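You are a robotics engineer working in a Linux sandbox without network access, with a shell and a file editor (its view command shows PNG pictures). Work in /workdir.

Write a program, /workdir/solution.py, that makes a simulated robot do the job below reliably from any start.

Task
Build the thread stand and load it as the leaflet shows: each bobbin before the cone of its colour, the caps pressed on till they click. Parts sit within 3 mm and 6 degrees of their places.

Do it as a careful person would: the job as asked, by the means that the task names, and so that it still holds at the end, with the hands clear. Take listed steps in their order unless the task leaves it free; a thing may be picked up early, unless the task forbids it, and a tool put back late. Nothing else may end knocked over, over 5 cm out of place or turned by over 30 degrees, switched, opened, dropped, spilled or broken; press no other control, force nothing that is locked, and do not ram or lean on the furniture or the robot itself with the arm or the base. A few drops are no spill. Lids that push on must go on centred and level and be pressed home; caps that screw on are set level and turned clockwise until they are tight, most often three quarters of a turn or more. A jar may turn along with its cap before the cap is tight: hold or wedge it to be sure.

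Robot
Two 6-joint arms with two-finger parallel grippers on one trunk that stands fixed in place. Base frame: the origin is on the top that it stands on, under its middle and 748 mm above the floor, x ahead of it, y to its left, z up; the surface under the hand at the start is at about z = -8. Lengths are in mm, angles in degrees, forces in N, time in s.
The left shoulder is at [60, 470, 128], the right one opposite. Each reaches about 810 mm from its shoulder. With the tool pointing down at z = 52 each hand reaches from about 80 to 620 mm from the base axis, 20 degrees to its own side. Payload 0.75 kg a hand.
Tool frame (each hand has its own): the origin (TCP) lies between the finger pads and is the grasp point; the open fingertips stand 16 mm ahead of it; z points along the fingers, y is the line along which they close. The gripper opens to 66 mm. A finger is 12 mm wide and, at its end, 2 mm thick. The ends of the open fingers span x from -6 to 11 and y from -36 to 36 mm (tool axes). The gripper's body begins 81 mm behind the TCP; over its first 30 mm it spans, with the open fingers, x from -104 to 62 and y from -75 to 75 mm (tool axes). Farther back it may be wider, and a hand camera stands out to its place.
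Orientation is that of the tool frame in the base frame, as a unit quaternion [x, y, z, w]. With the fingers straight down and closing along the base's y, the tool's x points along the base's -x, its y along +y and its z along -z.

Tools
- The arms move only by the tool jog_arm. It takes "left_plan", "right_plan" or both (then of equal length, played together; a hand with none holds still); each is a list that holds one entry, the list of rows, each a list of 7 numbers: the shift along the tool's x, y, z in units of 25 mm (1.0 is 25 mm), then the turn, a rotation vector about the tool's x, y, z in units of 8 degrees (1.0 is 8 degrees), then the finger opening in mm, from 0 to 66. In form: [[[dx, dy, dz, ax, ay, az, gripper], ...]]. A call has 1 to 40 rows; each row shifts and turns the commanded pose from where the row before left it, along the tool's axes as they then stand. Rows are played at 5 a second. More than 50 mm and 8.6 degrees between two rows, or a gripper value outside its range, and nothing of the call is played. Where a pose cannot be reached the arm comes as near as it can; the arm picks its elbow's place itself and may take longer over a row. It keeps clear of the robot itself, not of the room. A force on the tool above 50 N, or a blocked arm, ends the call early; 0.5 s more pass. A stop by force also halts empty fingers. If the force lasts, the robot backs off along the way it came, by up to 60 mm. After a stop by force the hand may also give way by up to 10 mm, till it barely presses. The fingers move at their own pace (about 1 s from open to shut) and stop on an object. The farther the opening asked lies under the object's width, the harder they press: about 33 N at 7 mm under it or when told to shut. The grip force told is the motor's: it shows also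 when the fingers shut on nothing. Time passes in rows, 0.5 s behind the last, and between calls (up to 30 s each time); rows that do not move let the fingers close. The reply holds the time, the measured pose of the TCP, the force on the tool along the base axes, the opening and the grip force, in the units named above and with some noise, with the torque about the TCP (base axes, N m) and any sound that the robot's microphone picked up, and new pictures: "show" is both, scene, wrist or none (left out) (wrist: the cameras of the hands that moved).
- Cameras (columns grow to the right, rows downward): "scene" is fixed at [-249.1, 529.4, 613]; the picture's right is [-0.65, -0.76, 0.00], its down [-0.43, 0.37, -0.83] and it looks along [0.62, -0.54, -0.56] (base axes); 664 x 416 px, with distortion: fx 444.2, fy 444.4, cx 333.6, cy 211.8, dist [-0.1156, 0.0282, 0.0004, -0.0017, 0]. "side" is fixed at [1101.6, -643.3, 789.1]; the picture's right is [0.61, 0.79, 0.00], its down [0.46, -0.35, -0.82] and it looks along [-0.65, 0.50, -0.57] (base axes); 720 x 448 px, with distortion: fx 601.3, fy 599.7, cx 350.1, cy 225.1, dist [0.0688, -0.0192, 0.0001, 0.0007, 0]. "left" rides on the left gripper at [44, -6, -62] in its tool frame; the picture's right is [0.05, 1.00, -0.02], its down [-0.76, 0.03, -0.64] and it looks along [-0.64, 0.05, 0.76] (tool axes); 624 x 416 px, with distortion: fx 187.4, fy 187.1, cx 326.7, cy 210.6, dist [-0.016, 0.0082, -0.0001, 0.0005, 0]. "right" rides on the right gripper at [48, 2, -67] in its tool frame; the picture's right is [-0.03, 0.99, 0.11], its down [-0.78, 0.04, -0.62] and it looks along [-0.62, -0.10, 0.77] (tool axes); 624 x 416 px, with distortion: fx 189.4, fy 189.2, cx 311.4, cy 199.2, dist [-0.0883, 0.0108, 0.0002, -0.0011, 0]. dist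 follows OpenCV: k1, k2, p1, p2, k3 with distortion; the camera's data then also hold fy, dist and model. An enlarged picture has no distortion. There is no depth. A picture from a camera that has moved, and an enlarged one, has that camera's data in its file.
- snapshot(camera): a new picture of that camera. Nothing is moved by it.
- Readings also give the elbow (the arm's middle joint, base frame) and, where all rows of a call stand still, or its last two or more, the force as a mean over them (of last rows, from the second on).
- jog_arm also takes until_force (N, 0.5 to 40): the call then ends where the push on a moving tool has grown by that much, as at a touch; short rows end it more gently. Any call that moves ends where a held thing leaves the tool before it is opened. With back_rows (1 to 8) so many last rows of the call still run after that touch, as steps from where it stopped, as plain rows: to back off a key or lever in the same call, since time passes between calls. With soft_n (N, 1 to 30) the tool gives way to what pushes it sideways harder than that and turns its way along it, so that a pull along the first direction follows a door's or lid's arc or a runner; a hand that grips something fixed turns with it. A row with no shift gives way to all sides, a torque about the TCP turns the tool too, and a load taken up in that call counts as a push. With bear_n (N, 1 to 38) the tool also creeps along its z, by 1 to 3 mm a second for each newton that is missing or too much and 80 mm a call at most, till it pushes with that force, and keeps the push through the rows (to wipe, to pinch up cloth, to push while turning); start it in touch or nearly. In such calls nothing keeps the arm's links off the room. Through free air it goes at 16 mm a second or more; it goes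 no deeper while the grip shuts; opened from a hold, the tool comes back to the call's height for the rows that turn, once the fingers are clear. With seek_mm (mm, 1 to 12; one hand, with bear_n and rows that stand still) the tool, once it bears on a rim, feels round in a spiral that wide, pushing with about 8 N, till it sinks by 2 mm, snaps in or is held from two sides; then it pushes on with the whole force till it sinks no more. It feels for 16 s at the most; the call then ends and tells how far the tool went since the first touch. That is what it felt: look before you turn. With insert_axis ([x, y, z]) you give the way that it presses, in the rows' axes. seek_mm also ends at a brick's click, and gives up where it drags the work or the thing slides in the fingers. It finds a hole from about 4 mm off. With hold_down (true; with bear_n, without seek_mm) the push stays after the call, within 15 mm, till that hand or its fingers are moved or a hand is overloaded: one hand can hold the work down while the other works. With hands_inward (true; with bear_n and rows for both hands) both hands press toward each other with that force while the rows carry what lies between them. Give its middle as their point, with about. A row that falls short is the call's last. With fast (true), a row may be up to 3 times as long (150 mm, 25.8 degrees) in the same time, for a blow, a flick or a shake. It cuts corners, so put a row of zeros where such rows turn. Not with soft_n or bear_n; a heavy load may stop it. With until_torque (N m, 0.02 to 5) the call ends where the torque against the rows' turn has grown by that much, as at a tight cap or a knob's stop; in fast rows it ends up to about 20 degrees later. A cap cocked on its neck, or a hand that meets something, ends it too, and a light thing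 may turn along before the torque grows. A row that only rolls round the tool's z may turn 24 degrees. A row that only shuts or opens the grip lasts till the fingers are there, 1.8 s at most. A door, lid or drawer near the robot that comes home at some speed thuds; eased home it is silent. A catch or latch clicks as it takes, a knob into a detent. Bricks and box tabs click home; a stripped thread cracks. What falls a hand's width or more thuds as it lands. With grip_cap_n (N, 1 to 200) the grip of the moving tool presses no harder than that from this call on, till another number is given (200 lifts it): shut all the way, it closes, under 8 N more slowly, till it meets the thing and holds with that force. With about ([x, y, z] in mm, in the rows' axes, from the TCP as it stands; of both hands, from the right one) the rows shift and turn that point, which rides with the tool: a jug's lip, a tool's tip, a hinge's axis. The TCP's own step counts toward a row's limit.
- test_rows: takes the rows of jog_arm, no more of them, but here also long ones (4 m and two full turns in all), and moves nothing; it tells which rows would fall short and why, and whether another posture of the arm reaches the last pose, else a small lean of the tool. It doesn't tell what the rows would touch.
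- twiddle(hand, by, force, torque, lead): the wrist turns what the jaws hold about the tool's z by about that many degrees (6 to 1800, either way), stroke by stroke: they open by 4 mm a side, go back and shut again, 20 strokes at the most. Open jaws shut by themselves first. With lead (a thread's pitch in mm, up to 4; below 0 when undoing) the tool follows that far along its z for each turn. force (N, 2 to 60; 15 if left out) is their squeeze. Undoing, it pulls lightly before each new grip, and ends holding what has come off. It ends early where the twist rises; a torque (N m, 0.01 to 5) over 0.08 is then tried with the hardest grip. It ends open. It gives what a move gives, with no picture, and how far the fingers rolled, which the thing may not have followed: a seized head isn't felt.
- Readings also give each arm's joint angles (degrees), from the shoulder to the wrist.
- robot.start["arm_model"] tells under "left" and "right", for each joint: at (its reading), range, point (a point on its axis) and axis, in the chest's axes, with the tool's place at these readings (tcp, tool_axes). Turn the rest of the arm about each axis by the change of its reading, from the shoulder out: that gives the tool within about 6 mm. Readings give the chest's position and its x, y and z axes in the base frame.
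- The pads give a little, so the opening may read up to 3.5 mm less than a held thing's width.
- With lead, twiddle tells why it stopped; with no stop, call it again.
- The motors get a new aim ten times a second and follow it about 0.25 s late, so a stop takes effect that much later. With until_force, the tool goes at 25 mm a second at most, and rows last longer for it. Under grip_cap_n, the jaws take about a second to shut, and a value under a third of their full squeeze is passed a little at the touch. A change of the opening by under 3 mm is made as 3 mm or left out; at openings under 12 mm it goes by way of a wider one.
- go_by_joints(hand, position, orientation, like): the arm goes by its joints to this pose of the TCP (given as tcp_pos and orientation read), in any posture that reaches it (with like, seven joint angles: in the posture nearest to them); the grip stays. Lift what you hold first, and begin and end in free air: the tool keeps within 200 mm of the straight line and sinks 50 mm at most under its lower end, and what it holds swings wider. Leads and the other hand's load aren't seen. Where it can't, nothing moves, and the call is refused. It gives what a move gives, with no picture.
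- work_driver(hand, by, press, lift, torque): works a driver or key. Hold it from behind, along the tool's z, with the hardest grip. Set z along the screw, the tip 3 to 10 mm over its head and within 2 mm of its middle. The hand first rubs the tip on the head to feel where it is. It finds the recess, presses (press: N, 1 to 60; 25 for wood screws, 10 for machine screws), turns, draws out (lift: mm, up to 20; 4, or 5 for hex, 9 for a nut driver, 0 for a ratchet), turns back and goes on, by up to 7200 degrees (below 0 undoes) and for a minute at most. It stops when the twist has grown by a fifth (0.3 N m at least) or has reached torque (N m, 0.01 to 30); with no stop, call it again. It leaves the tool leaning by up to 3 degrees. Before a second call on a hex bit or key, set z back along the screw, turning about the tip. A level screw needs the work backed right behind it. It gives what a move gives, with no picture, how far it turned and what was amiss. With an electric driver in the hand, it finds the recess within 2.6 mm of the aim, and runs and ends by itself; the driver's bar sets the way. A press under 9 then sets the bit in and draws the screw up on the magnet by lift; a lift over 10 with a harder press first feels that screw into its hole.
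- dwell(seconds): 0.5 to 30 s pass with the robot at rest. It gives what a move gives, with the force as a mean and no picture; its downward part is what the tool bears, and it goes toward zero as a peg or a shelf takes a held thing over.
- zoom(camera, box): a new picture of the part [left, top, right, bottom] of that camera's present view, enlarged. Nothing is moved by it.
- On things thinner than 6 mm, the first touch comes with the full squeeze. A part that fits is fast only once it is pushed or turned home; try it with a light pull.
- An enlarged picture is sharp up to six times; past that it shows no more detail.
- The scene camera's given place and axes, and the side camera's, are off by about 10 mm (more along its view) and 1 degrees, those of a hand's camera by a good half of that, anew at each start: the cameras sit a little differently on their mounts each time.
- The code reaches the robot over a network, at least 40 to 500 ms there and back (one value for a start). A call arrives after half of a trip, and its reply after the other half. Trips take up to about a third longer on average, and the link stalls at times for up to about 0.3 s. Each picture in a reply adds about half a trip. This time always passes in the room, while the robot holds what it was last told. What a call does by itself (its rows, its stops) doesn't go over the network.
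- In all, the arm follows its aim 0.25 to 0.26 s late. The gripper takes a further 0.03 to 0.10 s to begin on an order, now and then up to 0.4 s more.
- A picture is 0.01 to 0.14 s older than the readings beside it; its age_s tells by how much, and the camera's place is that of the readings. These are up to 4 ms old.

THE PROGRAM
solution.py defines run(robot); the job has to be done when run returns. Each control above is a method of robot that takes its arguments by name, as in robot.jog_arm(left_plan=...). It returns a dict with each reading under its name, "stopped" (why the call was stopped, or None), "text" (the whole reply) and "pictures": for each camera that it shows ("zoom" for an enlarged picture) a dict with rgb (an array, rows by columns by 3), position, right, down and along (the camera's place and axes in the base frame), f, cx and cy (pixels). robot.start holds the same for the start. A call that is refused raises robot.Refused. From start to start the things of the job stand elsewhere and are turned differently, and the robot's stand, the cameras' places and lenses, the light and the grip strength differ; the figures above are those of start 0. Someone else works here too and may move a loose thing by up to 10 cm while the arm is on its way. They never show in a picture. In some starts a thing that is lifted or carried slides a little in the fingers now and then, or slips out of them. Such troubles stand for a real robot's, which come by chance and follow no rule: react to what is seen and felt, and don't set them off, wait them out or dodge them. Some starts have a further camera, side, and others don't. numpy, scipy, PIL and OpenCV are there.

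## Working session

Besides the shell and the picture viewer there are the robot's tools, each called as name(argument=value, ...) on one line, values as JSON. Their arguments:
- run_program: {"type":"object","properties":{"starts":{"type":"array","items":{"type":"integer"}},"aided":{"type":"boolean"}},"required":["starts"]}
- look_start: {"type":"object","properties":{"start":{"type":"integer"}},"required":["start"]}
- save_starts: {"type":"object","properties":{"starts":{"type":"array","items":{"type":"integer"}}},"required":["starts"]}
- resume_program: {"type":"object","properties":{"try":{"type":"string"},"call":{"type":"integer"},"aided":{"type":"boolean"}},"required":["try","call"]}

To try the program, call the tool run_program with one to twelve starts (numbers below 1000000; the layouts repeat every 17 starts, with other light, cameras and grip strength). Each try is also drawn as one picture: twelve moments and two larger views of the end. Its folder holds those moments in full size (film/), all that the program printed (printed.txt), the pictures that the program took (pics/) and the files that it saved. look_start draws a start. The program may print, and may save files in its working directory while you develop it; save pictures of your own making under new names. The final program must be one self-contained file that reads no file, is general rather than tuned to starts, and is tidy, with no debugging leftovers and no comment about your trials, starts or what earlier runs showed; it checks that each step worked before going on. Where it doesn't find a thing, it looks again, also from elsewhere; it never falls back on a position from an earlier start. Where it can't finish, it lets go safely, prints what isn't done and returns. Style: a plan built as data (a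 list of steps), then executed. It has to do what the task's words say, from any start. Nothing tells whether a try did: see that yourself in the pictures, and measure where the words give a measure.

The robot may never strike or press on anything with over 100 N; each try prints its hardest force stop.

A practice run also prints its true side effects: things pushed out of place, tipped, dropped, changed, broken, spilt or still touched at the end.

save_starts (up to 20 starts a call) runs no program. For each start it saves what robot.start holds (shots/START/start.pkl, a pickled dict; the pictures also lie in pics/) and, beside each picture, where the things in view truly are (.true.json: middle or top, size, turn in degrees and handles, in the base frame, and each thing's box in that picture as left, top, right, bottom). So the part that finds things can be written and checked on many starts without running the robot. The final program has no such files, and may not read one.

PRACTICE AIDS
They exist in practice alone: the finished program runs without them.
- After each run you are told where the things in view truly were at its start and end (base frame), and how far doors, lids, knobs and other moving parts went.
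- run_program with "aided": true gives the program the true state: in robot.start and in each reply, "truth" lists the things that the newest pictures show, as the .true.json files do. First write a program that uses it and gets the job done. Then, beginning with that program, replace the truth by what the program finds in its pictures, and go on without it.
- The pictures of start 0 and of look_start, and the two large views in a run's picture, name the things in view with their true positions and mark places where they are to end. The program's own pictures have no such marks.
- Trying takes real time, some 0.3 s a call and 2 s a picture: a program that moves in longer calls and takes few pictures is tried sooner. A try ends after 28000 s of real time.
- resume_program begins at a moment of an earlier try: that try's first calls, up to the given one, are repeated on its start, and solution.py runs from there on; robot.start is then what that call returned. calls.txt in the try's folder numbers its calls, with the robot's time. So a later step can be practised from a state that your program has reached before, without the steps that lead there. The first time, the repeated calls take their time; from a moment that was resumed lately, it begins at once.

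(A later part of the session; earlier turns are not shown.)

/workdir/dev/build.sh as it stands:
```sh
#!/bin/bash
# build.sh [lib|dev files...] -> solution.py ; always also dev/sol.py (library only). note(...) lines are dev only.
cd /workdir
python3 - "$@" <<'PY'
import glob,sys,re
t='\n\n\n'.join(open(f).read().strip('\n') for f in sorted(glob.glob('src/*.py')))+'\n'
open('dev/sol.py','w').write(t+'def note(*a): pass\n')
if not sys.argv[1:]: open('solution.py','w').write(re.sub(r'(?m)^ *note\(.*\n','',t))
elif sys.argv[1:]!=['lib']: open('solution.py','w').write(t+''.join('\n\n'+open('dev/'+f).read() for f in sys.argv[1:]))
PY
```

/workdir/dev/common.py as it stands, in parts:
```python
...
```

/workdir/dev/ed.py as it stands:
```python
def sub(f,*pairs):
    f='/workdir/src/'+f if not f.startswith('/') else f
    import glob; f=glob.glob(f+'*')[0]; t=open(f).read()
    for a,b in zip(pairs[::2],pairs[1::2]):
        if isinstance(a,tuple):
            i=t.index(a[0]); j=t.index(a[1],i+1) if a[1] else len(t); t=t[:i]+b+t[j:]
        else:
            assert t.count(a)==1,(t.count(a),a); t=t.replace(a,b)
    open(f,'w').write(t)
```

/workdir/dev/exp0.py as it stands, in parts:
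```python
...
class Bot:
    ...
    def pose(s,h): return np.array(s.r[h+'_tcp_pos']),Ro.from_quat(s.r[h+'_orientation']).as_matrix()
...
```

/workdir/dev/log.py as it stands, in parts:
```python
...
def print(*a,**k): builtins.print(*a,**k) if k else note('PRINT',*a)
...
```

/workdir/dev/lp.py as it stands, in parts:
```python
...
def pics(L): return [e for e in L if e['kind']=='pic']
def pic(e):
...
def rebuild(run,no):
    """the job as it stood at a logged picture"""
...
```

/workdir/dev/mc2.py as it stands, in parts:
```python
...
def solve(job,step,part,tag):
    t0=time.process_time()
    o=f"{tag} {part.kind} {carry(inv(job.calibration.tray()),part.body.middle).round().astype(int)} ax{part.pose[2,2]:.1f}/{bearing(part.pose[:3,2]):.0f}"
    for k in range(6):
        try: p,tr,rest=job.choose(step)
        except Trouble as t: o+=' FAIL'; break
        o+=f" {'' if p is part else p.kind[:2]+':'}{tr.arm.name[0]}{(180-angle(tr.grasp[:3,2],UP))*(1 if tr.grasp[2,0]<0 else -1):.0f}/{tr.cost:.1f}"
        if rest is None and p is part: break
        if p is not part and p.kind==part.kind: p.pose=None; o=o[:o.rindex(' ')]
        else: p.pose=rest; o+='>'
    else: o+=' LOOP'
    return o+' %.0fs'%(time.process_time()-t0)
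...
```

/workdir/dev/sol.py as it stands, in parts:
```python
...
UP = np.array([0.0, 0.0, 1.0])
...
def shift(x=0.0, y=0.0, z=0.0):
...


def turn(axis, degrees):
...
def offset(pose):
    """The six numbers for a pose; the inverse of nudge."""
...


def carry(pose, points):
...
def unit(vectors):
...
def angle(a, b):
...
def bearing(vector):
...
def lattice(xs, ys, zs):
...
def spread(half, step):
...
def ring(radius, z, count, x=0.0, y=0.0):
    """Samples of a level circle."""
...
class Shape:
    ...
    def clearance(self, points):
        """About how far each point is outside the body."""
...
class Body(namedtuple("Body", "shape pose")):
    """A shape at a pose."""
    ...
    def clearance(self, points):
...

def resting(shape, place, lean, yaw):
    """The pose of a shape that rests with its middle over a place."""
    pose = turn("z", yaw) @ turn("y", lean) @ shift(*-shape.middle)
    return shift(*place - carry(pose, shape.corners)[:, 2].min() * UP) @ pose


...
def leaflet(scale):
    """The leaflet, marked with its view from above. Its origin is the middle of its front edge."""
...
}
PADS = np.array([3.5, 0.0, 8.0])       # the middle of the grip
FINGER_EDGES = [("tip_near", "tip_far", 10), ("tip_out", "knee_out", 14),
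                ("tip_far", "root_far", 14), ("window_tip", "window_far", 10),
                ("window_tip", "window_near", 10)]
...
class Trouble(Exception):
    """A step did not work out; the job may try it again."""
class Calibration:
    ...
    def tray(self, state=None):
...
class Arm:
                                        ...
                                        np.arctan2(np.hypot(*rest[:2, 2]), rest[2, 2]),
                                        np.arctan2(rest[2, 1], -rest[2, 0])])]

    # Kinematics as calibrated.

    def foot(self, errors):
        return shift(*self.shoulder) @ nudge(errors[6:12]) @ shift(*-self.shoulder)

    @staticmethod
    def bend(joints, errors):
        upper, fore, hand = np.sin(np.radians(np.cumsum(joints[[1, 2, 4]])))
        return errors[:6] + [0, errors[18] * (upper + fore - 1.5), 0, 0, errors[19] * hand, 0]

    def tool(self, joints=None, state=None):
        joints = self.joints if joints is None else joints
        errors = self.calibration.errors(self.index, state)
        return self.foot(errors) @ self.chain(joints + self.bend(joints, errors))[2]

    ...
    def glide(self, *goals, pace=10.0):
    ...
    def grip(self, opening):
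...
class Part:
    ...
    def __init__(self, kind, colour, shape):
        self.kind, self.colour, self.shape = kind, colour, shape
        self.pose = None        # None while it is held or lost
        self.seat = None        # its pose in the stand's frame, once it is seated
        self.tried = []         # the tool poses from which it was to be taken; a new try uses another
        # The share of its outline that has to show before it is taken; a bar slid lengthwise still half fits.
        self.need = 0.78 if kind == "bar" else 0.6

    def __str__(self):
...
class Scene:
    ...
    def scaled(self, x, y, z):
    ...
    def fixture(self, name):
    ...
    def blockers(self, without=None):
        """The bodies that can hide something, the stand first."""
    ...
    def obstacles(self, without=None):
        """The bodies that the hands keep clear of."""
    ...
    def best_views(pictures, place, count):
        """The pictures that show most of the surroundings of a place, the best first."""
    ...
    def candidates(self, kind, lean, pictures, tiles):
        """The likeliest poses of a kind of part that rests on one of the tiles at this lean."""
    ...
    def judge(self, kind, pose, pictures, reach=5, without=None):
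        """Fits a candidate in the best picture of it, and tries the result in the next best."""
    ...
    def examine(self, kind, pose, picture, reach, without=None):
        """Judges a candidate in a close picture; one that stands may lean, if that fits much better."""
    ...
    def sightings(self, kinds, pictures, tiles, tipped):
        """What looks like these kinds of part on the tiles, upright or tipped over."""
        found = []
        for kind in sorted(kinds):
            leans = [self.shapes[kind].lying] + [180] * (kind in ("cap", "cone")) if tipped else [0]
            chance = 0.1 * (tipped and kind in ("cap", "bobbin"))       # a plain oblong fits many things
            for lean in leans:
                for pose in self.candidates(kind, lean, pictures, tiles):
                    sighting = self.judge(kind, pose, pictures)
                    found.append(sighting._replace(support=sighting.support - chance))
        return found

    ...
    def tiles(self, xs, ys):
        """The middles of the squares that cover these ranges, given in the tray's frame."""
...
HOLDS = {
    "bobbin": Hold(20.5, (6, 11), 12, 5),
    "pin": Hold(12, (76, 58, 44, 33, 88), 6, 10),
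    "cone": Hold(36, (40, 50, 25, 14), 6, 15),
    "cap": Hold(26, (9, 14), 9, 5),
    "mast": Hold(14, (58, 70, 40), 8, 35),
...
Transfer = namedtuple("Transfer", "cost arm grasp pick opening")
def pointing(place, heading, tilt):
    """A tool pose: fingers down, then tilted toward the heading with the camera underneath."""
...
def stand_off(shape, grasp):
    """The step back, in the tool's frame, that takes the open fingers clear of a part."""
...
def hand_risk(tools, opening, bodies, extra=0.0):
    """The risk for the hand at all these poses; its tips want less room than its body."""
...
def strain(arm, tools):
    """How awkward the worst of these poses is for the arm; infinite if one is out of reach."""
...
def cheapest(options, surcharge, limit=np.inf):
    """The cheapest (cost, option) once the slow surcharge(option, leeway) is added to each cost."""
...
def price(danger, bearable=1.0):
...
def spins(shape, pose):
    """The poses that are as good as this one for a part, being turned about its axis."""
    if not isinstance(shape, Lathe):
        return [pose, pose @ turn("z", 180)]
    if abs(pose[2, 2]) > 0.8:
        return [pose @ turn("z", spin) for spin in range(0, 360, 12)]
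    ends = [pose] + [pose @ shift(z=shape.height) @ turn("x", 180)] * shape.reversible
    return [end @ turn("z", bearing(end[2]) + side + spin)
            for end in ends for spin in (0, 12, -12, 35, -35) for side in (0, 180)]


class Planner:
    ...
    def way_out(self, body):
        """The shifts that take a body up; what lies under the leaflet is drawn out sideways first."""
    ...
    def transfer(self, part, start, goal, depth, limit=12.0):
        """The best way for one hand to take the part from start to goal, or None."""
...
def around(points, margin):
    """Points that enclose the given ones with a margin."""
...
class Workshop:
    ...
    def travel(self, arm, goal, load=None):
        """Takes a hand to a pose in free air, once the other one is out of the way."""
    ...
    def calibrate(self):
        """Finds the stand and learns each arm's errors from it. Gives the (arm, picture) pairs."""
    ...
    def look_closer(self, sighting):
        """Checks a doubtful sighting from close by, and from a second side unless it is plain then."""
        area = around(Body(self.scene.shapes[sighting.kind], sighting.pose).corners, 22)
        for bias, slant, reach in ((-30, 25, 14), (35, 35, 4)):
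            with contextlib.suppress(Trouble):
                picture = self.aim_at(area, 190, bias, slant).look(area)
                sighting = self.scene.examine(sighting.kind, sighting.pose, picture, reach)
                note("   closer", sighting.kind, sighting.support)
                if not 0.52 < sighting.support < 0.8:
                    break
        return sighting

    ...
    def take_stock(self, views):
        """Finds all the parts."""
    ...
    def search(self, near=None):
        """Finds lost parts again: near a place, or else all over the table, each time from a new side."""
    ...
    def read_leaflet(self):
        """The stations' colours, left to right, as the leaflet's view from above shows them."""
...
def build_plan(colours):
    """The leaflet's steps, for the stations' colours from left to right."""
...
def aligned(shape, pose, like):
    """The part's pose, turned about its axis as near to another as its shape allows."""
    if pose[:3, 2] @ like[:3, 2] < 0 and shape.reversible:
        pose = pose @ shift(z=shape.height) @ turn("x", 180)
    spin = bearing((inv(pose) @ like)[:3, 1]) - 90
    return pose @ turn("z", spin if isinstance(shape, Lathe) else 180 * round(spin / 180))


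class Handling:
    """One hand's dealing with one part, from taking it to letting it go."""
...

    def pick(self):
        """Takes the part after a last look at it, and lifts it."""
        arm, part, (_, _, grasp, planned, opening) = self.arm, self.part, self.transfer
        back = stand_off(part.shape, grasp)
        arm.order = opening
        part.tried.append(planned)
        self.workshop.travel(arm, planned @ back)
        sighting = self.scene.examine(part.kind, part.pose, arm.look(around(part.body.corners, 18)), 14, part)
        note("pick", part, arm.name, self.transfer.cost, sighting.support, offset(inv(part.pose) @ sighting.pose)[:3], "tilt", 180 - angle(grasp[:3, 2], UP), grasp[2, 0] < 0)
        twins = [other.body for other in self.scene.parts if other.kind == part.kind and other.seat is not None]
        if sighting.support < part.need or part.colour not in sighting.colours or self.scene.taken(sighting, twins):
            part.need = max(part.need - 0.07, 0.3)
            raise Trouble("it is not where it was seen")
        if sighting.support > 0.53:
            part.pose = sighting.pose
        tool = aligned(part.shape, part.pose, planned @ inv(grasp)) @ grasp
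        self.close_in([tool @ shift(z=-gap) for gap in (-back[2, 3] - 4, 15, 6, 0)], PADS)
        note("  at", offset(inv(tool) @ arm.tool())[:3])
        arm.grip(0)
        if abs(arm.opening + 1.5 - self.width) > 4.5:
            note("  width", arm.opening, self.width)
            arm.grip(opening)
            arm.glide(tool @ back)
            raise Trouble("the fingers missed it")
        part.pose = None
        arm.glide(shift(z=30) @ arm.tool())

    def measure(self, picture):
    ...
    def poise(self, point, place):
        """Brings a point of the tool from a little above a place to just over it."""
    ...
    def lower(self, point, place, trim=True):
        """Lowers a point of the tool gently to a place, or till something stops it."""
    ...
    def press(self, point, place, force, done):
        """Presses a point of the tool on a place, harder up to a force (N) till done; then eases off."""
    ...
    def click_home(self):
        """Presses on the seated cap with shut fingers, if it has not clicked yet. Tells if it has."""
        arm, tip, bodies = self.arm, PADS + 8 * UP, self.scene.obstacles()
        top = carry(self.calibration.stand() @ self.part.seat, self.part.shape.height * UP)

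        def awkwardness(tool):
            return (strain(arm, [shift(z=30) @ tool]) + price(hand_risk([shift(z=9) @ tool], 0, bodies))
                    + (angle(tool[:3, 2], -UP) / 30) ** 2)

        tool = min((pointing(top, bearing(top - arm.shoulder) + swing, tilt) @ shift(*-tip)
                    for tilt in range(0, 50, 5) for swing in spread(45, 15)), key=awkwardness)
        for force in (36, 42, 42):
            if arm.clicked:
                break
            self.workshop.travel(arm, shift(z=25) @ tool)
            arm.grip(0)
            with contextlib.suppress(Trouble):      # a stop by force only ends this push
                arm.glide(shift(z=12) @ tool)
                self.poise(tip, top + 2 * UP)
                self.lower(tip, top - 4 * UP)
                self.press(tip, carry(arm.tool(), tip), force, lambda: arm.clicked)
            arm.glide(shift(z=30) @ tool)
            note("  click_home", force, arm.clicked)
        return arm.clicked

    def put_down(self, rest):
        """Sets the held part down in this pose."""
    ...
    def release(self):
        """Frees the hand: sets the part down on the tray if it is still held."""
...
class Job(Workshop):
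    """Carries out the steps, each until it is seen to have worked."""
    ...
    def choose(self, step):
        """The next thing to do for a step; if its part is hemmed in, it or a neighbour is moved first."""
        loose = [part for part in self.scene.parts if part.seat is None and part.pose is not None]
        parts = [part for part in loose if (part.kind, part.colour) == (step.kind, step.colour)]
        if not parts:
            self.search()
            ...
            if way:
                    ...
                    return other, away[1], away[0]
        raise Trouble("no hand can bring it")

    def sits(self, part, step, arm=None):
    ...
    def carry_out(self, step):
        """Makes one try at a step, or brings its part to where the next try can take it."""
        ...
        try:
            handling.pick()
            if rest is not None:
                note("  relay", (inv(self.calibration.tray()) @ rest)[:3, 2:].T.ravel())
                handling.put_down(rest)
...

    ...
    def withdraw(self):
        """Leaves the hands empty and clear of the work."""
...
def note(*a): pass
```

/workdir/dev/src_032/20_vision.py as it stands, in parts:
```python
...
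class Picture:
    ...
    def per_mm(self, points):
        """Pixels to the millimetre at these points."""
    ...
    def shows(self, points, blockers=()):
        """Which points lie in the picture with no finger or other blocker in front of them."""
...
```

```bash
cd /workdir; for s in 221 205 210 215 216 219 223 224; do echo "== $s $(tail -1 runs/034_start$s/o.txt)"; python3 - $s <<'E'
import sys,re
o='';on=False
for l in open(f'/workdir/runs/034_start{sys.argv[1]}/o.txt'):
    m=re.match(r'\[(\d+) p(-?\d+)\] +(\S+) ?(.*)',l); c,p,k,r=m.groups()
    r=re.sub(r'(\d)\.\d(?=[ \]])',r'\1',r)
    if k=='DROP': z=r.split()[-1][:-1]
    if k=='TROUBLE':
        on=True; o+=f'\n p{p} '+(r.split()[1]+' z'+z if 'test drop' in r else '!!'+r[:70])
    if on and k=='found': o+=' | '+' '.join(r.split()[1:])
    if on and k=='relay': o+=' relay'
    if on and k=='gone': o+=' gone '+r
    if k=='PRINT' and ('not found' in r or 'no hand' in r): o+=' NF' if 'found' in r else ' NH'
    if k=='PRINT' and 'Trying' not in r: o+='\n '+r[:60]
print(o[1:])
E
done
```

```text
== 221 [776 p148] end cpu 71 t 1344 mem 314
 p75 !!yellow cone it is not where it was seen | cone 0.92 [-105 -264 -20] 1.00
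 p135 !!teal bar stopped in row 9 (left hand): the held thing left the tool | bar 0.96 [-123 0 -20] 1.00
 The stand is built and loaded.
== 205 [1048 p245] end cpu 327 t 2220 mem 467
 p21 bobbin z87 | bobbin 0.72 [-92 -392 -14] 0.00
 p33 bobbin z58 | bobbin 0.95 [-65 -338 -20] 1.00
 p60 pin z93 | pin 0.87 [20 234 13] -0.30
 p67 pin z73 | pin 0.91 [32 303 12] -0.12 NF
 p122 cone z102 | cone 0.92 [71 -208 -21] 1.00
 p135 cone z99 | cone 0.92 [-7 -181 -21] 1.00
 p162 cap z120 | cap 0.88 [-50 217 -20] 1.00
 p169 cap z51 | cap 0.88 [-116 224 -22] 1.00
 p203 mast z85 | mast 0.83 [47 341 1] -0.00
 p218 bar z79 | bar 0.93 [-87 -12 -21] 1.00
 p225 bar z74 | bar 0.93 [-93 -13 -21] 1.00
 p232 bar z69 | bar 0.93 [-95 -15 -21] 1.00
 The stand is built and loaded.
== 210 [1114 p255] end cpu 474 t 2687 mem 517
 p28 bobbin z73 | bobbin 0.94 [-2 -274 -19] 1.00
 p39 bobbin z98 | bobbin 0.95 [277 -225 -24] 1.00
 p66 pin z73 | pin 0.91 [13 207 -18] 1.00
 p73 pin z89 | pin 0.87 [45 168 -2] -0.12 relay
 p104 cone z107 | cone 0.94 [-121 -176 -21] 1.00
 p117 cone z95 | cone 0.92 [17 -170 -21] 1.00
 p144 cap z57 | cap 0.80 [-130 277 -20] 1.00
 p157 cap z90 | cap 0.85 [-31 315 -19] 1.00
 p185 mast z97 | mast 0.74 [47 319 -0] 0.01 relay
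 p195 !!steel mast it is not where it was seen | mast 0.74 [-123 201 -15] -0.01 NF
 p228 bar z104 | bar 0.88 [-123 2 -20] 1.00
 p235 bar z82 | bar 0.96 [-122 7 -21] 1.00
 p242 bar z146 | bar 0.87 [-121 13 -20] 1.00
 The stand is built and loaded.
== 215 [1175 p320] end cpu 813 t 2885 mem 546
 p23 bobbin z50 | bobbin 0.95 [-66 -294 -19] 1.00
 p34 bobbin z58 | bobbin 0.95 [-61 -245 -19] 1.00
 p61 pin z71 gone grey pin | pin 0.92 [76 210 -18] 1.00
 p70 pin z72 | pin 0.88 [-2 209 -0] -0.16 relay | pin 0.93 [90 364 -13] 0.98 NF
 p128 cone z22 | cone 0.86 [74 -300 -0] -0.09
 p141 cone z94 | cone 0.90 [64 -197 -21] 1.00
 p168 cap z46 | cap 0.92 [-49 237 -21] 1.00
 p181 cap z69 | cap 0.92 [-54 329 -21] 1.00
 p208 mast z68 NF NF NF NF NF NF NF NF
 Giving up: the steel mast keeps failing
 Not done: the steel mast; the teal bar
== 216 [1270 p336] end cpu 935 t 2825 mem 559
 p27 bobbin z118 | bobbin 0.93 [194 -236 -23] 1.00 relay
 p41 bobbin z19 | bobbin 0.95 [-124 -130 -19] 1.00
 p68 pin z90 | pin 0.84 [65 160 -2] -0.12
 p75 pin z90 | pin 0.89 [18 200 -5] 1.00 relay
 p107 cone z111 | cone 0.94 [76 -207 -21] 1.00
 p120 cone z76 | cone 0.93 [-0 -206 -20] 1.00
 p147 cap z43 | cap 0.84 [-62 227 -21] 1.00
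 p160 cap z56 | cap 0.85 [-116 241 -21] 1.00
 p190 mast z97 | mast 0.76 [-3 328 -2] -0.15 NF
 p219 !!steel mast it is not where it was seen NF NF | mast 0.76 [-2 328 -2] -0.17 NF
 p284 !!steel mast stopped in row 9 (left hand): the held thing left the tool | mast 0.76 [-3 335 -2] -0.17 relay
 p306 bar z97 | bar 0.91 [-120 2 -20] 1.00
 p313 bar z100 | bar 0.94 [-131 8 -12] 0.07 NH NH NH NH NH NH NH
 Giving up: the teal bar keeps failing
 Not done: the teal bar
== 219 [1037 p223] end cpu 164 t 2149 mem 345
 p21 bobbin z115 | bobbin 0.95 [83 -263 -18] 1.00
 p32 bobbin z35 | bobbin 0.95 [-93 -180 -19] 1.00
 p59 pin z88 | pin 0.92 [117 384 -24] 1.00
 p66 pin z91 | pin 0.90 [67 224 13] -0.14 relay
 p95 cone z73 gone blue cone | cone 0.92 [-72 -236 -20] 1.00 | cone 0.91 [72 -210 -20] 1.00
 p109 cone z77 | cone 0.92 [3 -209 -21] 1.00
 p136 cap z74 | cap 0.87 [-28 299 -20] 1.00
 p143 cap z63 | cap 0.87 [-59 217 -20] 1.00
 p177 mast z71 | mast 0.86 [45 328 -9] 0.95
 p196 bar z70 | bar 0.95 [-109 -9 -21] 1.00
 p203 bar z62 | bar 0.95 [-102 -11 -21] 1.00
 p210 bar z85 | bar 0.95 [-100 -14 -21] 1.00
 The stand is built and loaded.
== 223 [1108 p234] end cpu 275 t 2237 mem 361
 p24 bobbin z19 | bobbin 0.93 [-117 -303 -18] 1.00
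 p35 bobbin z62 | bobbin 0.95 [-1 -251 -19] 1.00
 p62 pin z87 | pin 0.87 [52 195 14] -0.33
 p69 pin z75 | pin 0.91 [12 211 9] -0.11 relay relay
 p102 cone z70 | cone 0.87 [38 -202 -1] -0.07 relay
 p118 cone z93 | cone 0.93 [-3 -195 -20] 1.00
 p145 cap z66 | cap 0.84 [-91 287 -19] 1.00
 p152 cap z46 | cap 0.83 [-79 324 -20] 1.00
 p185 mast z56 | mast 0.71 [45 333 0] -0.09 relay
 p202 bar z56 | bar 0.95 [-117 1 -20] 1.00
 p209 bar z81 | bar 0.96 [-96 -7 -20] 1.00
 p216 bar z81 | bar 0.96 [-76 5 -20] 1.00 NH NH NH NH NH NH
 Giving up: the teal bar keeps failing
 Not done: the teal bar
== 224 [1125 p239] end cpu 318 t 2253 mem 373
 p24 bobbin z73 gone blue cone | bobbin 0.93 [-7 -342 -18] 1.00 | cone 0.93 [53 -257 -19] 1.00
 p39 bobbin z69 | bobbin 0.87 [-52 -380 -13] -0.01
 p66 pin z56 | pin 0.90 [74 216 10] -0.11
 p73 pin z62 | pin 0.92 [13 205 -18] 1.00
 p90 !!grey pin stopped in row 8 (left hand): the held thing left the tool | pin 0.89 [75 219 10] -0.11 relay relay
 p113 cone z98 | cone 0.91 [82 -200 -20] 1.00
 p126 cone z95 | cone 0.92 [1 -205 -20] 1.00
 p153 cap z60 | cap 0.89 [-67 198 -21] 1.00
 p160 cap z49 | cap 0.83 [-28 286 -21] 1.00
 p193 mast z63 | mast 0.75 [41 328 1] -0.08 relay
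 p212 bar z79 | bar 0.93 [-101 10 -20] 1.00
 p219 bar z85 | bar 0.93 [-84 17 -20] 1.00
 p226 bar z76 | bar 0.93 [-88 17 -20] 1.00
 The stand is built and loaded.
```

```bash
cd /workdir/dev && grep -n "STIFFNESS =" -B1 -A1 ../src/30_arm.py; awk '/ p19[0-9]\]| p21[6-9]\]| p22[0-6]\]/' ../runs/034_start216/o.txt | cut -c1-120 | head -44; python3 v.py 3 500 034/216:191,192,219,317 034/223:220 034/215:210
```

```text
76-
77:    STIFFNESS = np.array([43, 265, 227, 78, 48, 10.4])      # of the joints, in N m a radian
78-
[890 p190] pick steel mast left 0.14 0.82 [1.5 -0.2 -0.8] tilt 25.00 True
[891 p190]       off [-2.1 0.2 -0.3]
[892 p190]       off [-0.5 -0.2 0.1]
[893 p190]   at [0.7 0.2 0.6]
[896 p190] DROP 8 [-0.6 -1.8 97.4]
[897 p190] TROUBLE steel mast test drop
[905 p193] search 3 ['steel mast']
[905 p193]   maybe mast 0.54
[907 p194]    closer mast 0.47
[907 p194] refuted mast 0.47 ['steel', 'grey', 'yellow'] [105.7 368.0 -1.9] -0.02
[907 p194]   maybe mast 0.52
[909 p195]    closer mast 0.39
[909 p195] refuted mast 0.39 ['steel', 'grey', 'yellow'] [68.0 366.5 -7.1] -0.02
[909 p195]   maybe mast 0.49
[911 p196]    closer mast 0.45
[911 p196] refuted mast 0.45 ['steel', 'grey', 'yellow'] [102.0 366.4 7.4] -0.21
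[911 p196] PRINT Trying again, the steel mast: test drop
[913 p197] find stand 1.00 [0.1 0.3 0.2 -0.0 -0.3 0.0]
[915 p198] inspect red bobbin 0.91 [0.2 0.5 0.1 0.4 0.3 0.0]
[915 p198] inspect yellow bobbin 0.90 [0.6 0.1 -0.1 0.0 0.1 -0.0]
[915 p198] inspect green bobbin 0.86 [0.8 -0.2 0.0 -0.1 -0.1 -0.0]
[915 p198] inspect blue bobbin 0.86 [0.8 -0.3 -0.0 -0.1 -0.1 0.0]
[915 p198] inspect red cone 0.85 [1.6 0.4 -0.2 0.2 -0.3 0.0]
[915 p198] inspect yellow cone 0.77 [2.3 -0.9 -0.1 -0.2 -0.5 0.0]
[915 p198] inspect green cone 0.84 [1.9 -1.4 -0.1 0.1 -0.6 -0.0]
[915 p198] inspect blue cone 0.78 [3.3 -2.2 -0.1 0.2 -0.6 -0.0]
[915 p198] inspect grey cap 0.78 [1.1 -1.9 -0.0 -0.3 -0.0 0.0]
[915 p198] inspect grey cap 0.84 [0.8 -1.3 0.1 -0.1 0.0 -0.0]
[915 p198] inspect grey cap 0.85 [0.7 -1.1 -0.0 0.1 -0.1 -0.0]
[915 p198] inspect grey cap 0.75 [-0.0 -0.0 0.0 -0.3 0.1 0.0]
[953 p216]    closer mast 0.76
[953 p216] found steel mast 0.76 [-3.1 328.9 -2.0] -0.15
[953 p216] PRINT Trying again, the steel mast: it is not found
[955 p217] find stand 1.00 [0.4 -0.2 0.2 -0.0 -0.3 0.0]
[957 p218] inspect red bobbin 0.92 [0.5 0.9 0.2 0.4 0.3 0.0]
[957 p218] inspect yellow bobbin 0.93 [0.8 0.5 -0.0 0.2 0.2 -0.0]
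[957 p218] inspect green bobbin 0.87 [1.1 0.4 0.0 -0.1 -0.0 -0.0]
[957 p218] inspect blue bobbin 0.88 [1.0 0.2 -0.1 0.0 -0.1 -0.0]
[957 p218] inspect red cone 0.81 [2.2 0.7 -0.2 0.1 -0.7 -0.0]
[957 p218] inspect yellow cone 0.75 [2.6 -0.6 -0.0 -0.2 -0.6 -0.0]
[957 p218] inspect green cone 0.80 [2.2 -1.1 -0.1 0.0 -0.6 -0.0]
[957 p218] inspect blue cone 0.81 [3.4 -1.8 -0.1 0.1 -0.6 -0.0]
[957 p218] inspect grey cap 0.80 [1.3 -1.2 -0.0 -0.2 0.1 0.0]
[957 p218] inspect grey cap 0.83 [1.1 -0.8 0.1 -0.2 -0.1 0.0]
```

View /tmp/a.png

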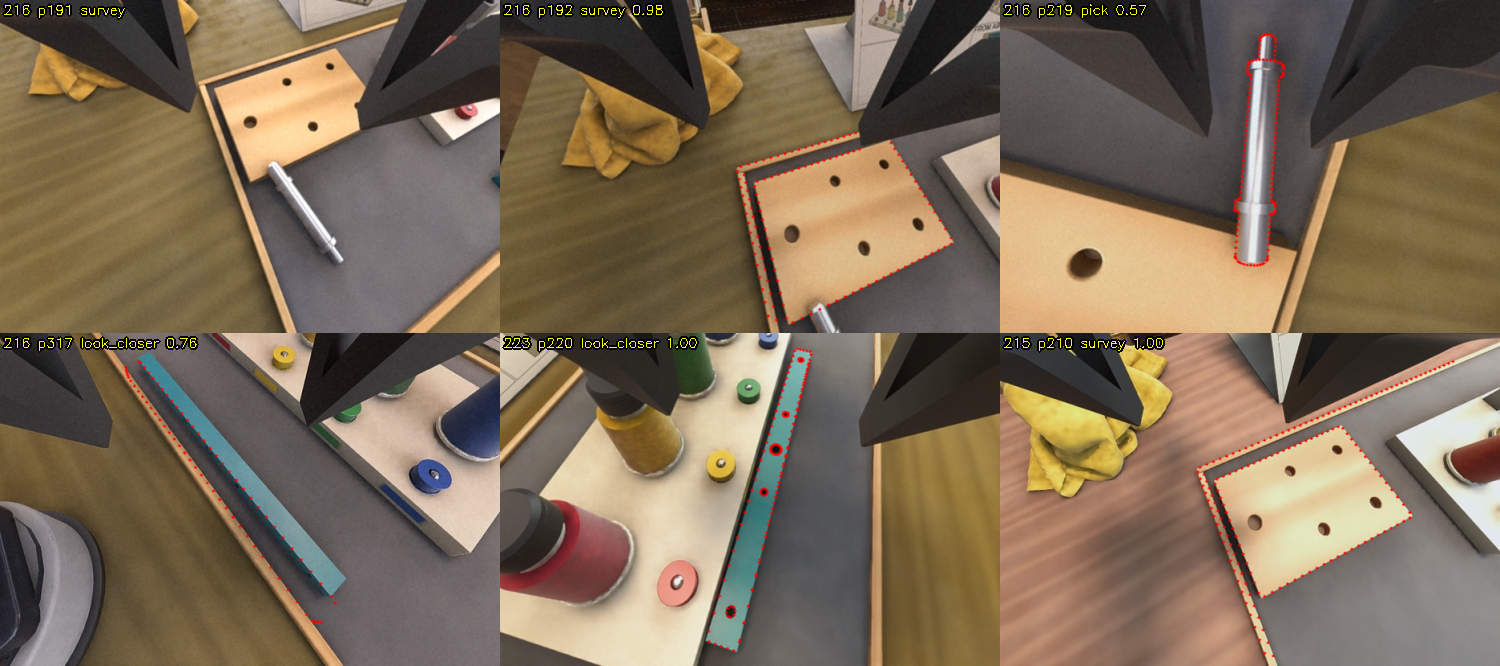

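```bash
cd /workdir/dev && sed -n '/^def scan/,$p' ../src/20_vision.py; cat > ms2.py <<'E'
# failed near searches: how did the true pose score?
from lp import *
import lp
np.set_printoptions(precision=2,suppress=True,linewidth=170)
for run,a,b,ok,kind in(('034/216',191,193,219,'mast'),('034/216',220,222,219,'mast'),('034/210',196,198,0,'mast'),('034/205',68,70,0,'pin')):
    L,job=rebuild(run,b); E=pics(L); sc=job.scene; i=[k for k,p in enumerate(sc.parts) if p.pose is None and p.kind==kind][0]
    true=next(e['parts'][i][0] for e in E[ok or b:] if e['parts'][i][0] is not None); P=[pic(e) for e in E[a:b+1]]; sh=sc.shapes[kind]; mid=carry(true,sh.middle)
    print(run,kind,carry(inv(job.calibration.tray()),mid),true[2,2],'views',[P.index(p) for p in sc.best_views(P,mid,3)],[(round(float(p.shows(carry(true,sh.corners)).mean()),2),round(float(p.per_mm(mid)),2),round(float(sc.judge(kind,true,[p]).support),2)) for p in P],sc.judge(kind,true,P).support)
    x,y,_=carry(inv(job.calibration.tray()),mid); tiles=sc.tiles((x-130,x+170),(y-140,y+160))
    C=sc.candidates(kind,sh.lying,P,tiles); print('   ',[(k,int(norm(carry(c,sh.middle)-mid)),int(angle(c[:3,2],true[:3,2])),round(float(sc.judge(kind,c,P).support),2)) for k,c in enumerate(C) if norm(carry(c,sh.middle)-mid)<15])
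E
python3 ms2.py
```

```text
def scan(pictures, body, moves, slack, blockers=()):
    """How much of a body's outline lies within slack (mm) of edges, for each of many shifts."""
    hits, seen = np.zeros(len(moves)), np.zeros(len(moves))
    for picture in pictures:
        samples = body.shape.outline(carry(inv(body.pose), picture.eye))
        samples = samples[~picture.blocked(carry(body.pose, samples[:, :3]), blockers)]
        samples = samples[::1 + len(samples) // 75]
        if len(samples) < 8:
            continue
        points = carry(body.pose, samples[:, :3])
        along = picture.project(points + 0.1 * samples[:, 3:6] @ body.pose[:3, :3].T) \
            - picture.project(points)
        direction = np.round(np.arctan2(along[:, 1], along[:, 0]) * 8 / np.pi + 4).astype(int) % 8
        maps = picture.edge_maps(min(slack * picture.per_mm(points).min(), 12))
        to_picture = picture.pose[:3, :3] @ picture.lens.T
        u, v, depth = (np.float32((points - picture.eye) @ axis) + np.float32(moves @ axis)[:, None]
                       for axis in to_picture.T)
        column, row = (np.clip(w / np.maximum(depth, 1) + 0.5, 0, size - 1).astype(np.int32)
                       for w, size in zip((u, v), picture.size))
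        found = maps[direction, row, column]
        hits += (found * (found < 255)).mean(1) / 200
        seen += (found < 255).mean(1)
    return hits / (seen + 0.5)


Match = namedtuple("Match", "pose step covariance support count")


def fit(picture, body, pivot, covariance, reach, blockers=(), start=None):
    """Moves a body till its outline lies on the picture's edges.

    The body shifts and turns in the pivot's frame, as far as the covariance lets it. Edges are
    first sought within reach (mm). The match's support is the share of the outline that found one.
    """
    prior, relative = inv(covariance), inv(pivot) @ body.pose
    step = np.zeros(6) if start is None else offset(inv(pivot) @ start @ inv(relative))
    information, support = prior, np.zeros(1)
    for width in np.geomspace(reach, 0.5, 4):
        at = pivot @ nudge(step)
        points, pixels, normals, outside = picture.outline(Body(body.shape, at @ relative), blockers)
        if len(points) < 8:
            return Match(body.pose, np.zeros(6), covariance, 0.0, 0)
        window = np.hypot(width * picture.per_mm(points), 1.5)
        normals[outside < 0] *= -1
        rim = int(2 * RIM * picture.per_mm(points).mean())
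        offsets, strengths = picture.edges_across(pixels, normals, min(1.3 * window.max() + rim / 2, 60))
        beyond = np.zeros_like(strengths)
        for k in range(1, rim):
            beyond[:, :-k] = np.maximum(beyond[:, :-k], strengths[:, k:])
        outermost = 1 - abs(outside[:, None]) * np.clip(4 * beyond - 1.3, 0, 0.95)
        local, rows = carry(inv(at), points), np.arange(len(points))
        slopes = np.stack([((picture.project(carry(pivot @ nudge(step + tiny), local)) - pixels)
                            * normals).sum(1) * 100 for tiny in 0.01 * np.eye(6)], 1)
        slopes[np.abs(slopes).max(1) > 1e3] = 0
        change = np.zeros(6)
        for narrowing in (0.7, 0.6, 0.5, 0.4):
            sigma = narrowing * window
            misses = offsets - (slopes @ change)[:, None]
            votes = strengths * np.exp(-0.5 * (misses / sigma[:, None]) ** 2)
            best, support = (votes * outermost).argmax(1), votes.max(1)
            weighted = slopes.T * (votes * outermost)[rows, best] / sigma ** 2
            information = weighted @ slopes + prior
            change = np.linalg.solve(information, weighted @ offsets[rows, best] - prior @ step)
        step = step + change
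    return Match(pivot @ nudge(step) @ relative, step, inv(information),
                 np.minimum(support / 0.35, 1).mean(), len(support))


def leeway(*sigmas):
    """The covariance for how far each of a pose's six numbers may be off."""
    return np.diag(np.square(sigmas, dtype=float))


def seek(picture, body, reach, turning=0.0, blockers=(), leaning=0.0):
    """Fits a resting body that may be shifted (mm), turned and leant (degrees) by up to so much."""
    outline = carry(body.pose, body.shape.outline(carry(inv(body.pose), picture.eye))[:, :3])
    pivot, extent = shift(*outline.mean(0)), norm(outline - outline.mean(0), axis=1).max()
    step = np.clip(reach / 25, 1, 2.5)
    close = step == 1 and picture.per_mm(pivot[:3, 3]) > 2.8        # then its size tells its height
    leans, matches = spread(leaning, min(150 / extent, 7)), []
    for height in (-3, 0, 3) if close else [0]:
        moves, found = lattice(spread(reach, step), spread(reach, step), [height]), []
        for swing in lattice(leans, leans, spread(turning, 100 * step / extent)):
            pose = pivot @ nudge(np.r_[0, 0, 0, swing]) @ inv(pivot) @ body.pose
            scores = scan([picture], Body(body.shape, pose), moves, step, blockers)
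            scores -= 0.03 * norm(moves, axis=1) / reach + 0.002 * norm(swing[:2])
            found.append((scores.max(), shift(*moves[scores.argmax()]), pose))
        _, move, pose = max(found, key=first)
        if abs(pose[2, 2]) > 0.997 and not leaning:
            doubt = leeway(2, 2, 1.5 if close else 0.3, 0.6, 0.6, 3)
        else:
            doubt = leeway(3, 3, 3 if close else 1, 3, 3, 3)
        matches.append(fit(picture, Body(body.shape, move @ pose), move @ pivot, doubt, 1.5 + step, blockers))
    return max(matches, key=lambda match: match.support)


def plate_guesses(picture, guess):
    """Poses at which a pale plate with a row of four holes shows near the guess, best first."""
    stand = kit(1.0)["stand"]
    xs, ys = spread(230, 2.5), spread(330, 2.5)
    ground = lattice(xs, ys, [0])
    places = carry(guess, ground)
    pale = picture.colours(picture.project(places).reshape(len(xs), len(ys), 2)).min(2)
    shown = picture.shows(places).reshape(pale.shape)
    level = np.percentile(pale[shown], [35, 95]).mean()
    pale = np.float32(np.tanh((pale - level) / 25) * shown)
    us, vs = spread(100, 2.5), spread(175, 2.5)
    found = []
    for size, yaw in itertools.product(np.arange(0.82, 1.15, 0.03), spread(24, 2)):
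        x, y, _ = carry(turn("z", -yaw), lattice(us, vs, [0]) / size).T
        outside = np.maximum(abs(x) - stand.corners[:, 0].max(), abs(y) - stand.corners[:, 1].max())
        hole = np.hypot(x - HOLE_X, np.abs(y[:, None] - PITCH).min(1))
        pattern = np.select([hole < 6, hole < 10, abs(outside) < 10], [-5, 3, -np.sign(outside)])
        scores = cv2.matchTemplate(pale, np.float32(pattern).reshape(len(us), -1), cv2.TM_CCORR)
        i, j = np.unravel_index(scores.argmax(), scores.shape)
        pose = guess @ shift(xs[i] - us[0], ys[j] - vs[0]) @ turn("z", yaw)
        pose[:3, 3] = picture.eye + (pose[:3, 3] - picture.eye) / size
        found.append((scores[i, j] / size, pose))
    return [pose for _, pose in sorted(found, key=first, reverse=True)[:6]]
034/216 mast [-51.25 317.67  -9.75] -0.1529982832738623 views [0, 2, 1] [(1.0, 1.38, 0.58), (0.39, 1.7, 0.46), (1.0, 1.33, 0.48)] 0.5073028049785552
    [(0, 5, 3, 0.36), (2, 14, 174, 0.38), (4, 3, 176, 0.34), (6, 5, 6, 0.39), (7, 7, 4, 0.35), (14, 3, 169, 0.26), (17, 10, 169, 0.44), (24, 3, 174, 0.36)]
034/216 mast [-51.33 317.86  -9.69] -0.1529982832738623 views [1, 0, 2] [(1.0, 1.18, 0.63), (1.0, 1.47, 0.49), (1.0, 1.0, 0.58)] 0.5569222661798969
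    [(0, 6, 4, 0.46), (1, 5, 3, 0.48), (2, 12, 174, 0.36), (3, 3, 174, 0.34), (4, 5, 6, 0.46), (5, 4, 176, 0.37), (15, 6, 6, 0.44), (17, 6, 10, 0.4), (18, 11, 170, 0.44), (20, 8, 9, 0.58), (21, 7, 164, 0.42), (22, 9, 170, 0.44), (23, 7, 16, 0.48), (24, 14, 9, 0.34)]
034/210 mast [-73.89 209.83 -15.84] -0.011409036231263731 views [1, 0, 2] [(1.0, 1.07, 0.47), (1.0, 1.35, 0.46), (1.0, 0.97, 0.45)] 0.4799526766442637
    [(0, 5, 0, 0.44), (1, 4, 178, 0.46), (2, 6, 5, 0.46), (3, 5, 7, 0.44), (4, 5, 171, 0.45), (8, 5, 173, 0.43), (15, 5, 13, 0.37)]
034/205 pin [ 21.5  257.34   6.18] -0.1196314814427884 views [0, 1, 2] [(1.0, 1.48, 0.18), (0.43, 1.85, 0.25), (0.64, 1.07, 0.2)] 0.22557031361770805
    []
```

```bash
cd /workdir/dev && python3 - <<'E'
from ed import sub
sub('10',
'''def resting(shape''','''def end_for_end(shape, pose):
    return pose @ shift(z=shape.height) @ turn("x", 180)


def resting(shape''',
'''PADS = np.array([3.5, 0.0, 8.0])       # the middle of the grip
''','''PADS = np.array([3.5, 0.0, 8.0])       # the middle of the grip
TIP = np.array([3.5, 0.0, 16.0])       # the end of the shut fingers
''')
sub('40',
'''        # The share of its outline that has to show before it is taken; a bar slid lengthwise still half fits.
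        self.need = 0.78 if kind == "bar" else 0.6
''','''        # The share of its outline that has to show before it is taken: a bar slid lengthwise still
        # half fits, and the mast mirrors what it lies on.
        self.need = {"bar": 0.78, "mast": 0.52}.get(kind, 0.6)
''',
'''                for pose in self.candidates(kind, lean, pictures, tiles):
                    sighting = self.judge(kind, pose, pictures)
                    found.append(sighting._replace(support=sighting.support - chance))
''','''                for rank, pose in enumerate(self.candidates(kind, lean, pictures, tiles), 1):
                    sighting = self.judge(kind, pose, pictures)
                    found.append(sighting._replace(support=sighting.support - chance + 0.18 * tipped / rank))
''')
sub('50',
'''[pose @ shift(z=shape.height) @ turn("x", 180)] * shape.reversible''','''[end_for_end(shape, pose)] * shape.reversible''',
'''    @staticmethod
    def raised(''','''    def drag_away(self, part):
        """A roomier pose for a part that no grip fits, and the transfer with shut fingers on its top; or None."""
        scene, body, bodies = self.scene, part.body, self.scene.obstacles(part)
        walls = [*scene.blockers(part), scene.fixture("rim"), *scene.trunk]
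        points = carry(part.pose, part.shape.points)
        moves = ring(45, 0, 12)[:, :3]
        if part.kind == "bar":      # crosswise, which also tips it off its side
            moves = np.outer([45, -45], unit(np.cross(part.pose[:3, 1], UP)))
        move = max(moves, key=lambda move: sum(min(wall.clearance(points + share * move).min(), 20)
                                               for wall in walls for share in (0.3, 0.6, 1)))
        options = []
        for rank, behind in enumerate((0.3, 0, -0.3) if isinstance(part.shape, Lathe) else [0]):
            column = body.middle - behind * HOLDS[part.kind].width * unit(move) + lattice([0], [0], range(60))
            top = column[np.argmax(body.clearance(column) > 0)]
            for heading, tilt in itertools.product(range(0, 360, 20), spread(45, 15)):
                tool = pointing(top, heading, tilt) @ shift(*-TIP)
                way = [tool, tool @ shift(z=-40), shift(*move) @ tool, shift(*move + 30 * UP) @ tool]
                options += [(rank + (tilt / 30) ** 2 + strain(arm, way), (arm, way)) for arm in self.arms]

        def surcharge(option, _):
            arm, way = option
            return price(hand_risk(way, 0, bodies)), (arm, inv(part.pose) @ way[0], way[0], 0)

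        cost, best = cheapest(options, surcharge)
        return best and (shift(*move) @ part.pose, Transfer(cost, *best))

    @staticmethod
    def raised(''')
sub('55',
'''        area = around(Body(self.scene.shapes[sighting.kind], sighting.pose).corners, 22)
''','''        kind, shape = sighting.kind, self.scene.shapes[sighting.kind]
        area = around(Body(shape, sighting.pose).corners, 22)
        either_way = kind in ("mast", "cap") and abs(sighting.pose[2, 2]) < 0.8
''',
'''                sighting = self.scene.examine(sighting.kind, sighting.pose, picture, reach)
''','''                poses = [sighting.pose] + [end_for_end(shape, sighting.pose)] * bool(either_way)
                sighting = max((self.scene.examine(kind, pose, picture, reach) for pose in poses),
                               key=lambda sighting: sighting.support)
''')
sub('60',
'''        pose = pose @ shift(z=shape.height) @ turn("x", 180)
''','''        pose = end_for_end(shape, pose)
''',
'''    def pick(self):
        """Takes the part after a last look at it, and lifts it."""
''','''    def approach(self):
        """Brings the fingers to the part after a last look at it. Gives the tool's pose there."""
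''',
'''        note("  at", offset(inv(tool) @ arm.tool())[:3])
        arm.grip(0)
''','''        note("  at", offset(inv(tool) @ arm.tool())[:3])
        return tool

    def pick(self):
        """Takes the part and lifts it."""
        arm, part, tool = self.arm, self.part, self.approach()
        arm.grip(0)
''',
'''            arm.grip(opening)
            arm.glide(tool @ back)
            raise Trouble("the fingers missed it")
        part.pose = None
        arm.glide(shift(z=30) @ arm.tool())
''','''            arm.grip(self.transfer.opening)
            arm.glide(tool @ stand_off(part.shape, self.transfer.grasp))
            raise Trouble("the fingers missed it")
        moves, part.pose = self.workshop.planner.way_out(part.body), None
        arm.glide(*(move @ arm.tool() for move in moves))

    def drag(self, rest):
        """Bears lightly on the part with shut fingers and draws it toward this pose."""
        move = (rest - self.part.pose)[:3, 3]
        tool = shift(z=-5) @ self.approach()
        self.arm.glide(tool, shift(*move) @ tool, shift(*move + 35 * UP) @ tool, pace=5)
''',
'''        arm, tip, bodies = self.arm, PADS + 8 * UP, self.scene.obstacles()
''','''        arm, bodies = self.arm, self.scene.obstacles()
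''','shift(*-tip)','shift(*-TIP)','self.poise(tip,','self.poise(TIP,','self.lower(tip,','self.lower(TIP,','self.press(tip, carry(arm.tool(), tip)','self.press(TIP, carry(arm.tool(), TIP)',
'''        raise Trouble("no hand can bring it")
''','''        for part in parts:
            if away := self.planner.drag_away(part):
                return part, away[1], away[0]
        raise Trouble("no hand can bring it")
''',
'''        try:
            handling.pick()
''','''        try:
            if transfer.opening == 0:
                handling.drag(rest)
                raise Trouble("no grip fitted, so it was dragged clear")
            handling.pick()
''')
E
./build.sh lib; cat > ms3.py <<'E'
from lp import *
import lp,re
ld=lp.load
for s in (205,210,216,223,224):
    run=f'034_start{s}'; L=ld(run); E=pics(L); lp.load=lambda r:L
    for l in open(f'../runs/{run}/o.txt'):
        m=re.match(r'\[(\d+) p(-?\d+)\] +(\S+) ?(.*)',l); c,p,k,r=m.groups(); no=int(p)
        if k in('found','pick') and 'mast' in r:
            _,job=rebuild(run,no); sc=job.scene; part=sc.parts[16]; pose=E[no+(k=='found')]['parts'][16][0]
            if abs(pose[2,2])>.8: continue
            print(run,no,k,[round(float(sc.examine('mast',q,pic(E[no]),14,part).support),2) for q in(pose,end_for_end(part.shape,pose),shift(30,30)@pose,shift(-30,-30)@pose)])
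E
python3 ms3.py; export OMP_NUM_THREADS=1 OPENBLAS_NUM_THREADS=1; sed -i 's|/{tr.cost:.1f}"$|/{tr.cost:.1f}"+"D"*(tr.opening==0)|' mc2.py; timeout 500 python3 mc3.py 6 15 16 17; timeout 200 python3 mc2.py 30 217
```

```text
034_start205 208 found [0.83, 0.47, 0.3, 0.27]
034_start205 211 pick [0.88, 0.68, 0.33, 0.24]
034_start210 190 found [0.74, 0.6, 0.39, 0.3]
034_start210 193 pick [0.74, 0.6, 0.26, 0.24]
034_start210 195 pick [0.59, 0.32, 0.12, 0.16]
034_start210 218 found [0.76, 0.42, 0.18, 0.19]
034_start210 221 pick [0.71, 0.51, 0.18, 0.2]
034_start216 216 found [0.77, 0.58, 0.43, 0.18]
034_start216 219 pick [0.55, 0.34, 0.27, 0.25]
034_start216 281 found [0.75, 0.55, 0.41, 0.2]
034_start216 284 pick [0.58, 0.46, 0.25, 0.2]
034_start216 292 found [0.75, 0.56, 0.45, 0.22]
034_start216 295 pick [0.73, 0.53, 0.27, 0.28]
034_start216 297 pick [0.55, 0.35, 0.39, 0.27]
034_start223 190 found [0.77, 0.58, 0.41, 0.16]
034_start223 193 pick [0.75, 0.6, 0.47, 0.17]
034_start223 195 pick [0.68, 0.39, 0.49, 0.29]
034_start224 198 found [0.76, 0.48, 0.52, 0.15]
034_start224 201 pick [0.73, 0.54, 0.46, 0.25]
034_start224 203 pick [0.7, 0.44, 0.49, 0.34]
0 in -1 cone [ 190 -228   -9] ax-0.1/175 r93/0.8D> r65/4.0 76s
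1 in 11 bobbin [ 200 -216  -22] ax1.0/0 FAIL 70s
1 in 11 bobbin [ 240 -225  -22] ax1.0/0 FAIL 60s
1 in 10 bobbin [ 150 -150  -22] ax1.0/0 r15/3.1D> r5/4.0 94s
217 cap [-23 275  -9] ax0.0/-102 l-90/0.0D> l55/2.0 40s
```

```bash
cd /workdir/dev && cat > awk.py <<'E'
# ---- dev: sets parts up in awkward places and lets the job free them
def where(job,p): return None if p.pose is None else np.r_[carry(inv(job.calibration.tray()),p.body.middle),10*p.pose[2,2],bearing(p.pose[:3,2])]
def shove(job,part,half,vec):
    d=unit(vec); a=part.body.middle-d*(half+9); b=part.body.middle-d*(half+1.5)+vec; B=job.scene.obstacles(part); O=[]
    for arm in job.arms:
        for h in (90,-90):
            for tilt in spread(30,15):
                for lean in (0,20,35):
                    W=[pointing(p,bearing(d)+h,tilt)@turn('x',lean*np.sign(h))@shift(*-TIP) for p in (a+45*UP,a,b,b-8*d,b-8*d+45*UP)]
                    O.append((strain(arm,W)+6*hand_risk(W,0,B)+lean/40+abs(tilt)/40,arm,W))
    c,arm,W=min(O,key=first); note('SHOVE',c,W[0][:3,2]@d); arm.order=0; job.travel(arm,W[0]); arm.glide(*W[:3],pace=4); arm.glide(*W[3:])
def refind(job,part):
    near=part.body.middle; part.pose=None; job.search(near); note('NOW',part,where(job,part))
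def lay(job,part,x,y,z,yaw):
    rest=resting(part.shape,carry(job.calibration.tray(),job.scene.scale*np.array([x,y,z])),part.shape.lying,yaw+job.calibration.state[7]); pts=carry(rest,part.shape.points)
    if min(b.clearance(pts).min() for b in job.scene.blockers(part))<4: raise Trouble('place taken')
    t=job.planner.transfer(part,part.pose,rest,0,25)
    if not t: raise Trouble('cannot lay')
    h=job.handling=Handling(job,part,t); h.pick(); h.put_down(rest)
def free(job,part,step):
    for k in range(5):
        try:
            way=Job.choose(job,step); note('CHOICE',way[0],way[1].cost,way[1].opening,way[2] is not None)
            if way[2] is None: note('FREE',part,k); return way
            job.choose=lambda s:way; job.carry_out(step)
        except Trouble as t: note('T',t)
        note('NOW',part,where(job,part))
    note('STUCK',part)
def _run(robot):
    job=Job(robot); views=job.calibrate(); plan=build_plan(job.read_leaflet()); job.take_stock(views); sc=job.scene; s=sc.scale; T=job.calibration.tray()
    bar=sc.parts[17]; mast=sc.parts[16]
    def A():
        shove(job,bar,9*s,T[:3,0]*(-(66+9)*s-where(job,bar)[0])); refind(job,bar); free(job,bar,plan[17])
    def B():
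        for k in range(3):
            _,t,_=Job.choose(job,plan[17]); h=job.handling=Handling(job,bar,t); h.pick(); arm=t.arm
            goal=T@sc.scaled(-118,0,28)@turn('y',68); goal=min((q@t.grasp for q in spins(bar.shape,goal)),key=lambda g:angle(g[:3,0],arm.tool()[:3,0]))
            job.travel(arm,goal,h.load); arm.grip(40); arm.glide(shift(z=30)@goal@shift(z=-20)); bar.pose=T@sc.scaled(-118,0,-22); refind(job,bar)
            if bar.pose is None or abs(bar.pose[2,2])<.8: break
            free(job,bar,plan[17])
        free(job,bar,plan[17])
    def C():
        cap=min(sc.parts[12:16],key=lambda p:norm(where(job,p)[:2]-[-40,270])); y=np.clip(where(job,cap)[1]/s,215,335)
        for p in sc.parts[12:16]: p.colour='grey' if p is cap else 'steel'
        lay(job,cap,-52,y,-22,90); shove(job,cap,13*s,T[:3,0]*27*s); refind(job,cap); free(job,cap,plan[12])
    def D():
        cone=min(sc.parts[4:8],key=lambda p:norm(where(job,p)[:2]-[200,-260])); x,y,_=carry(inv(T)@sc.leaflet.pose,(38*s,-(212+33+22)*s,0))/s
        lay(job,cone,x,y,-28,90); shove(job,cone,33*s,T[:3,1]*42); refind(job,cone); free(job,cone,next(t for t in plan if t[:2]==('cone',cone.colour)))
    def E():
        lay(job,mast,-102,165,-22,90) if 0 else lay(job,mast,10,-182,-22,180)
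        shove(job,mast,7*s,T[:3,1]*28*s); refind(job,mast); free(job,mast,plan[16])
    for f in (A,B,C,D,E):
        note('SCENARIO',f.__name__)
        try: f()
        except Exception as t:
            note('ABORT',repr(t),traceback.format_exc()[-300:] if not isinstance(t,Trouble) else '')
            if job.handling and job.handling.arm.holding: job.handling.release()
    job.withdraw()
E
./build.sh log.py awk.py && cd .. && python3 -c "import solution"
```

```text
(no output)
```

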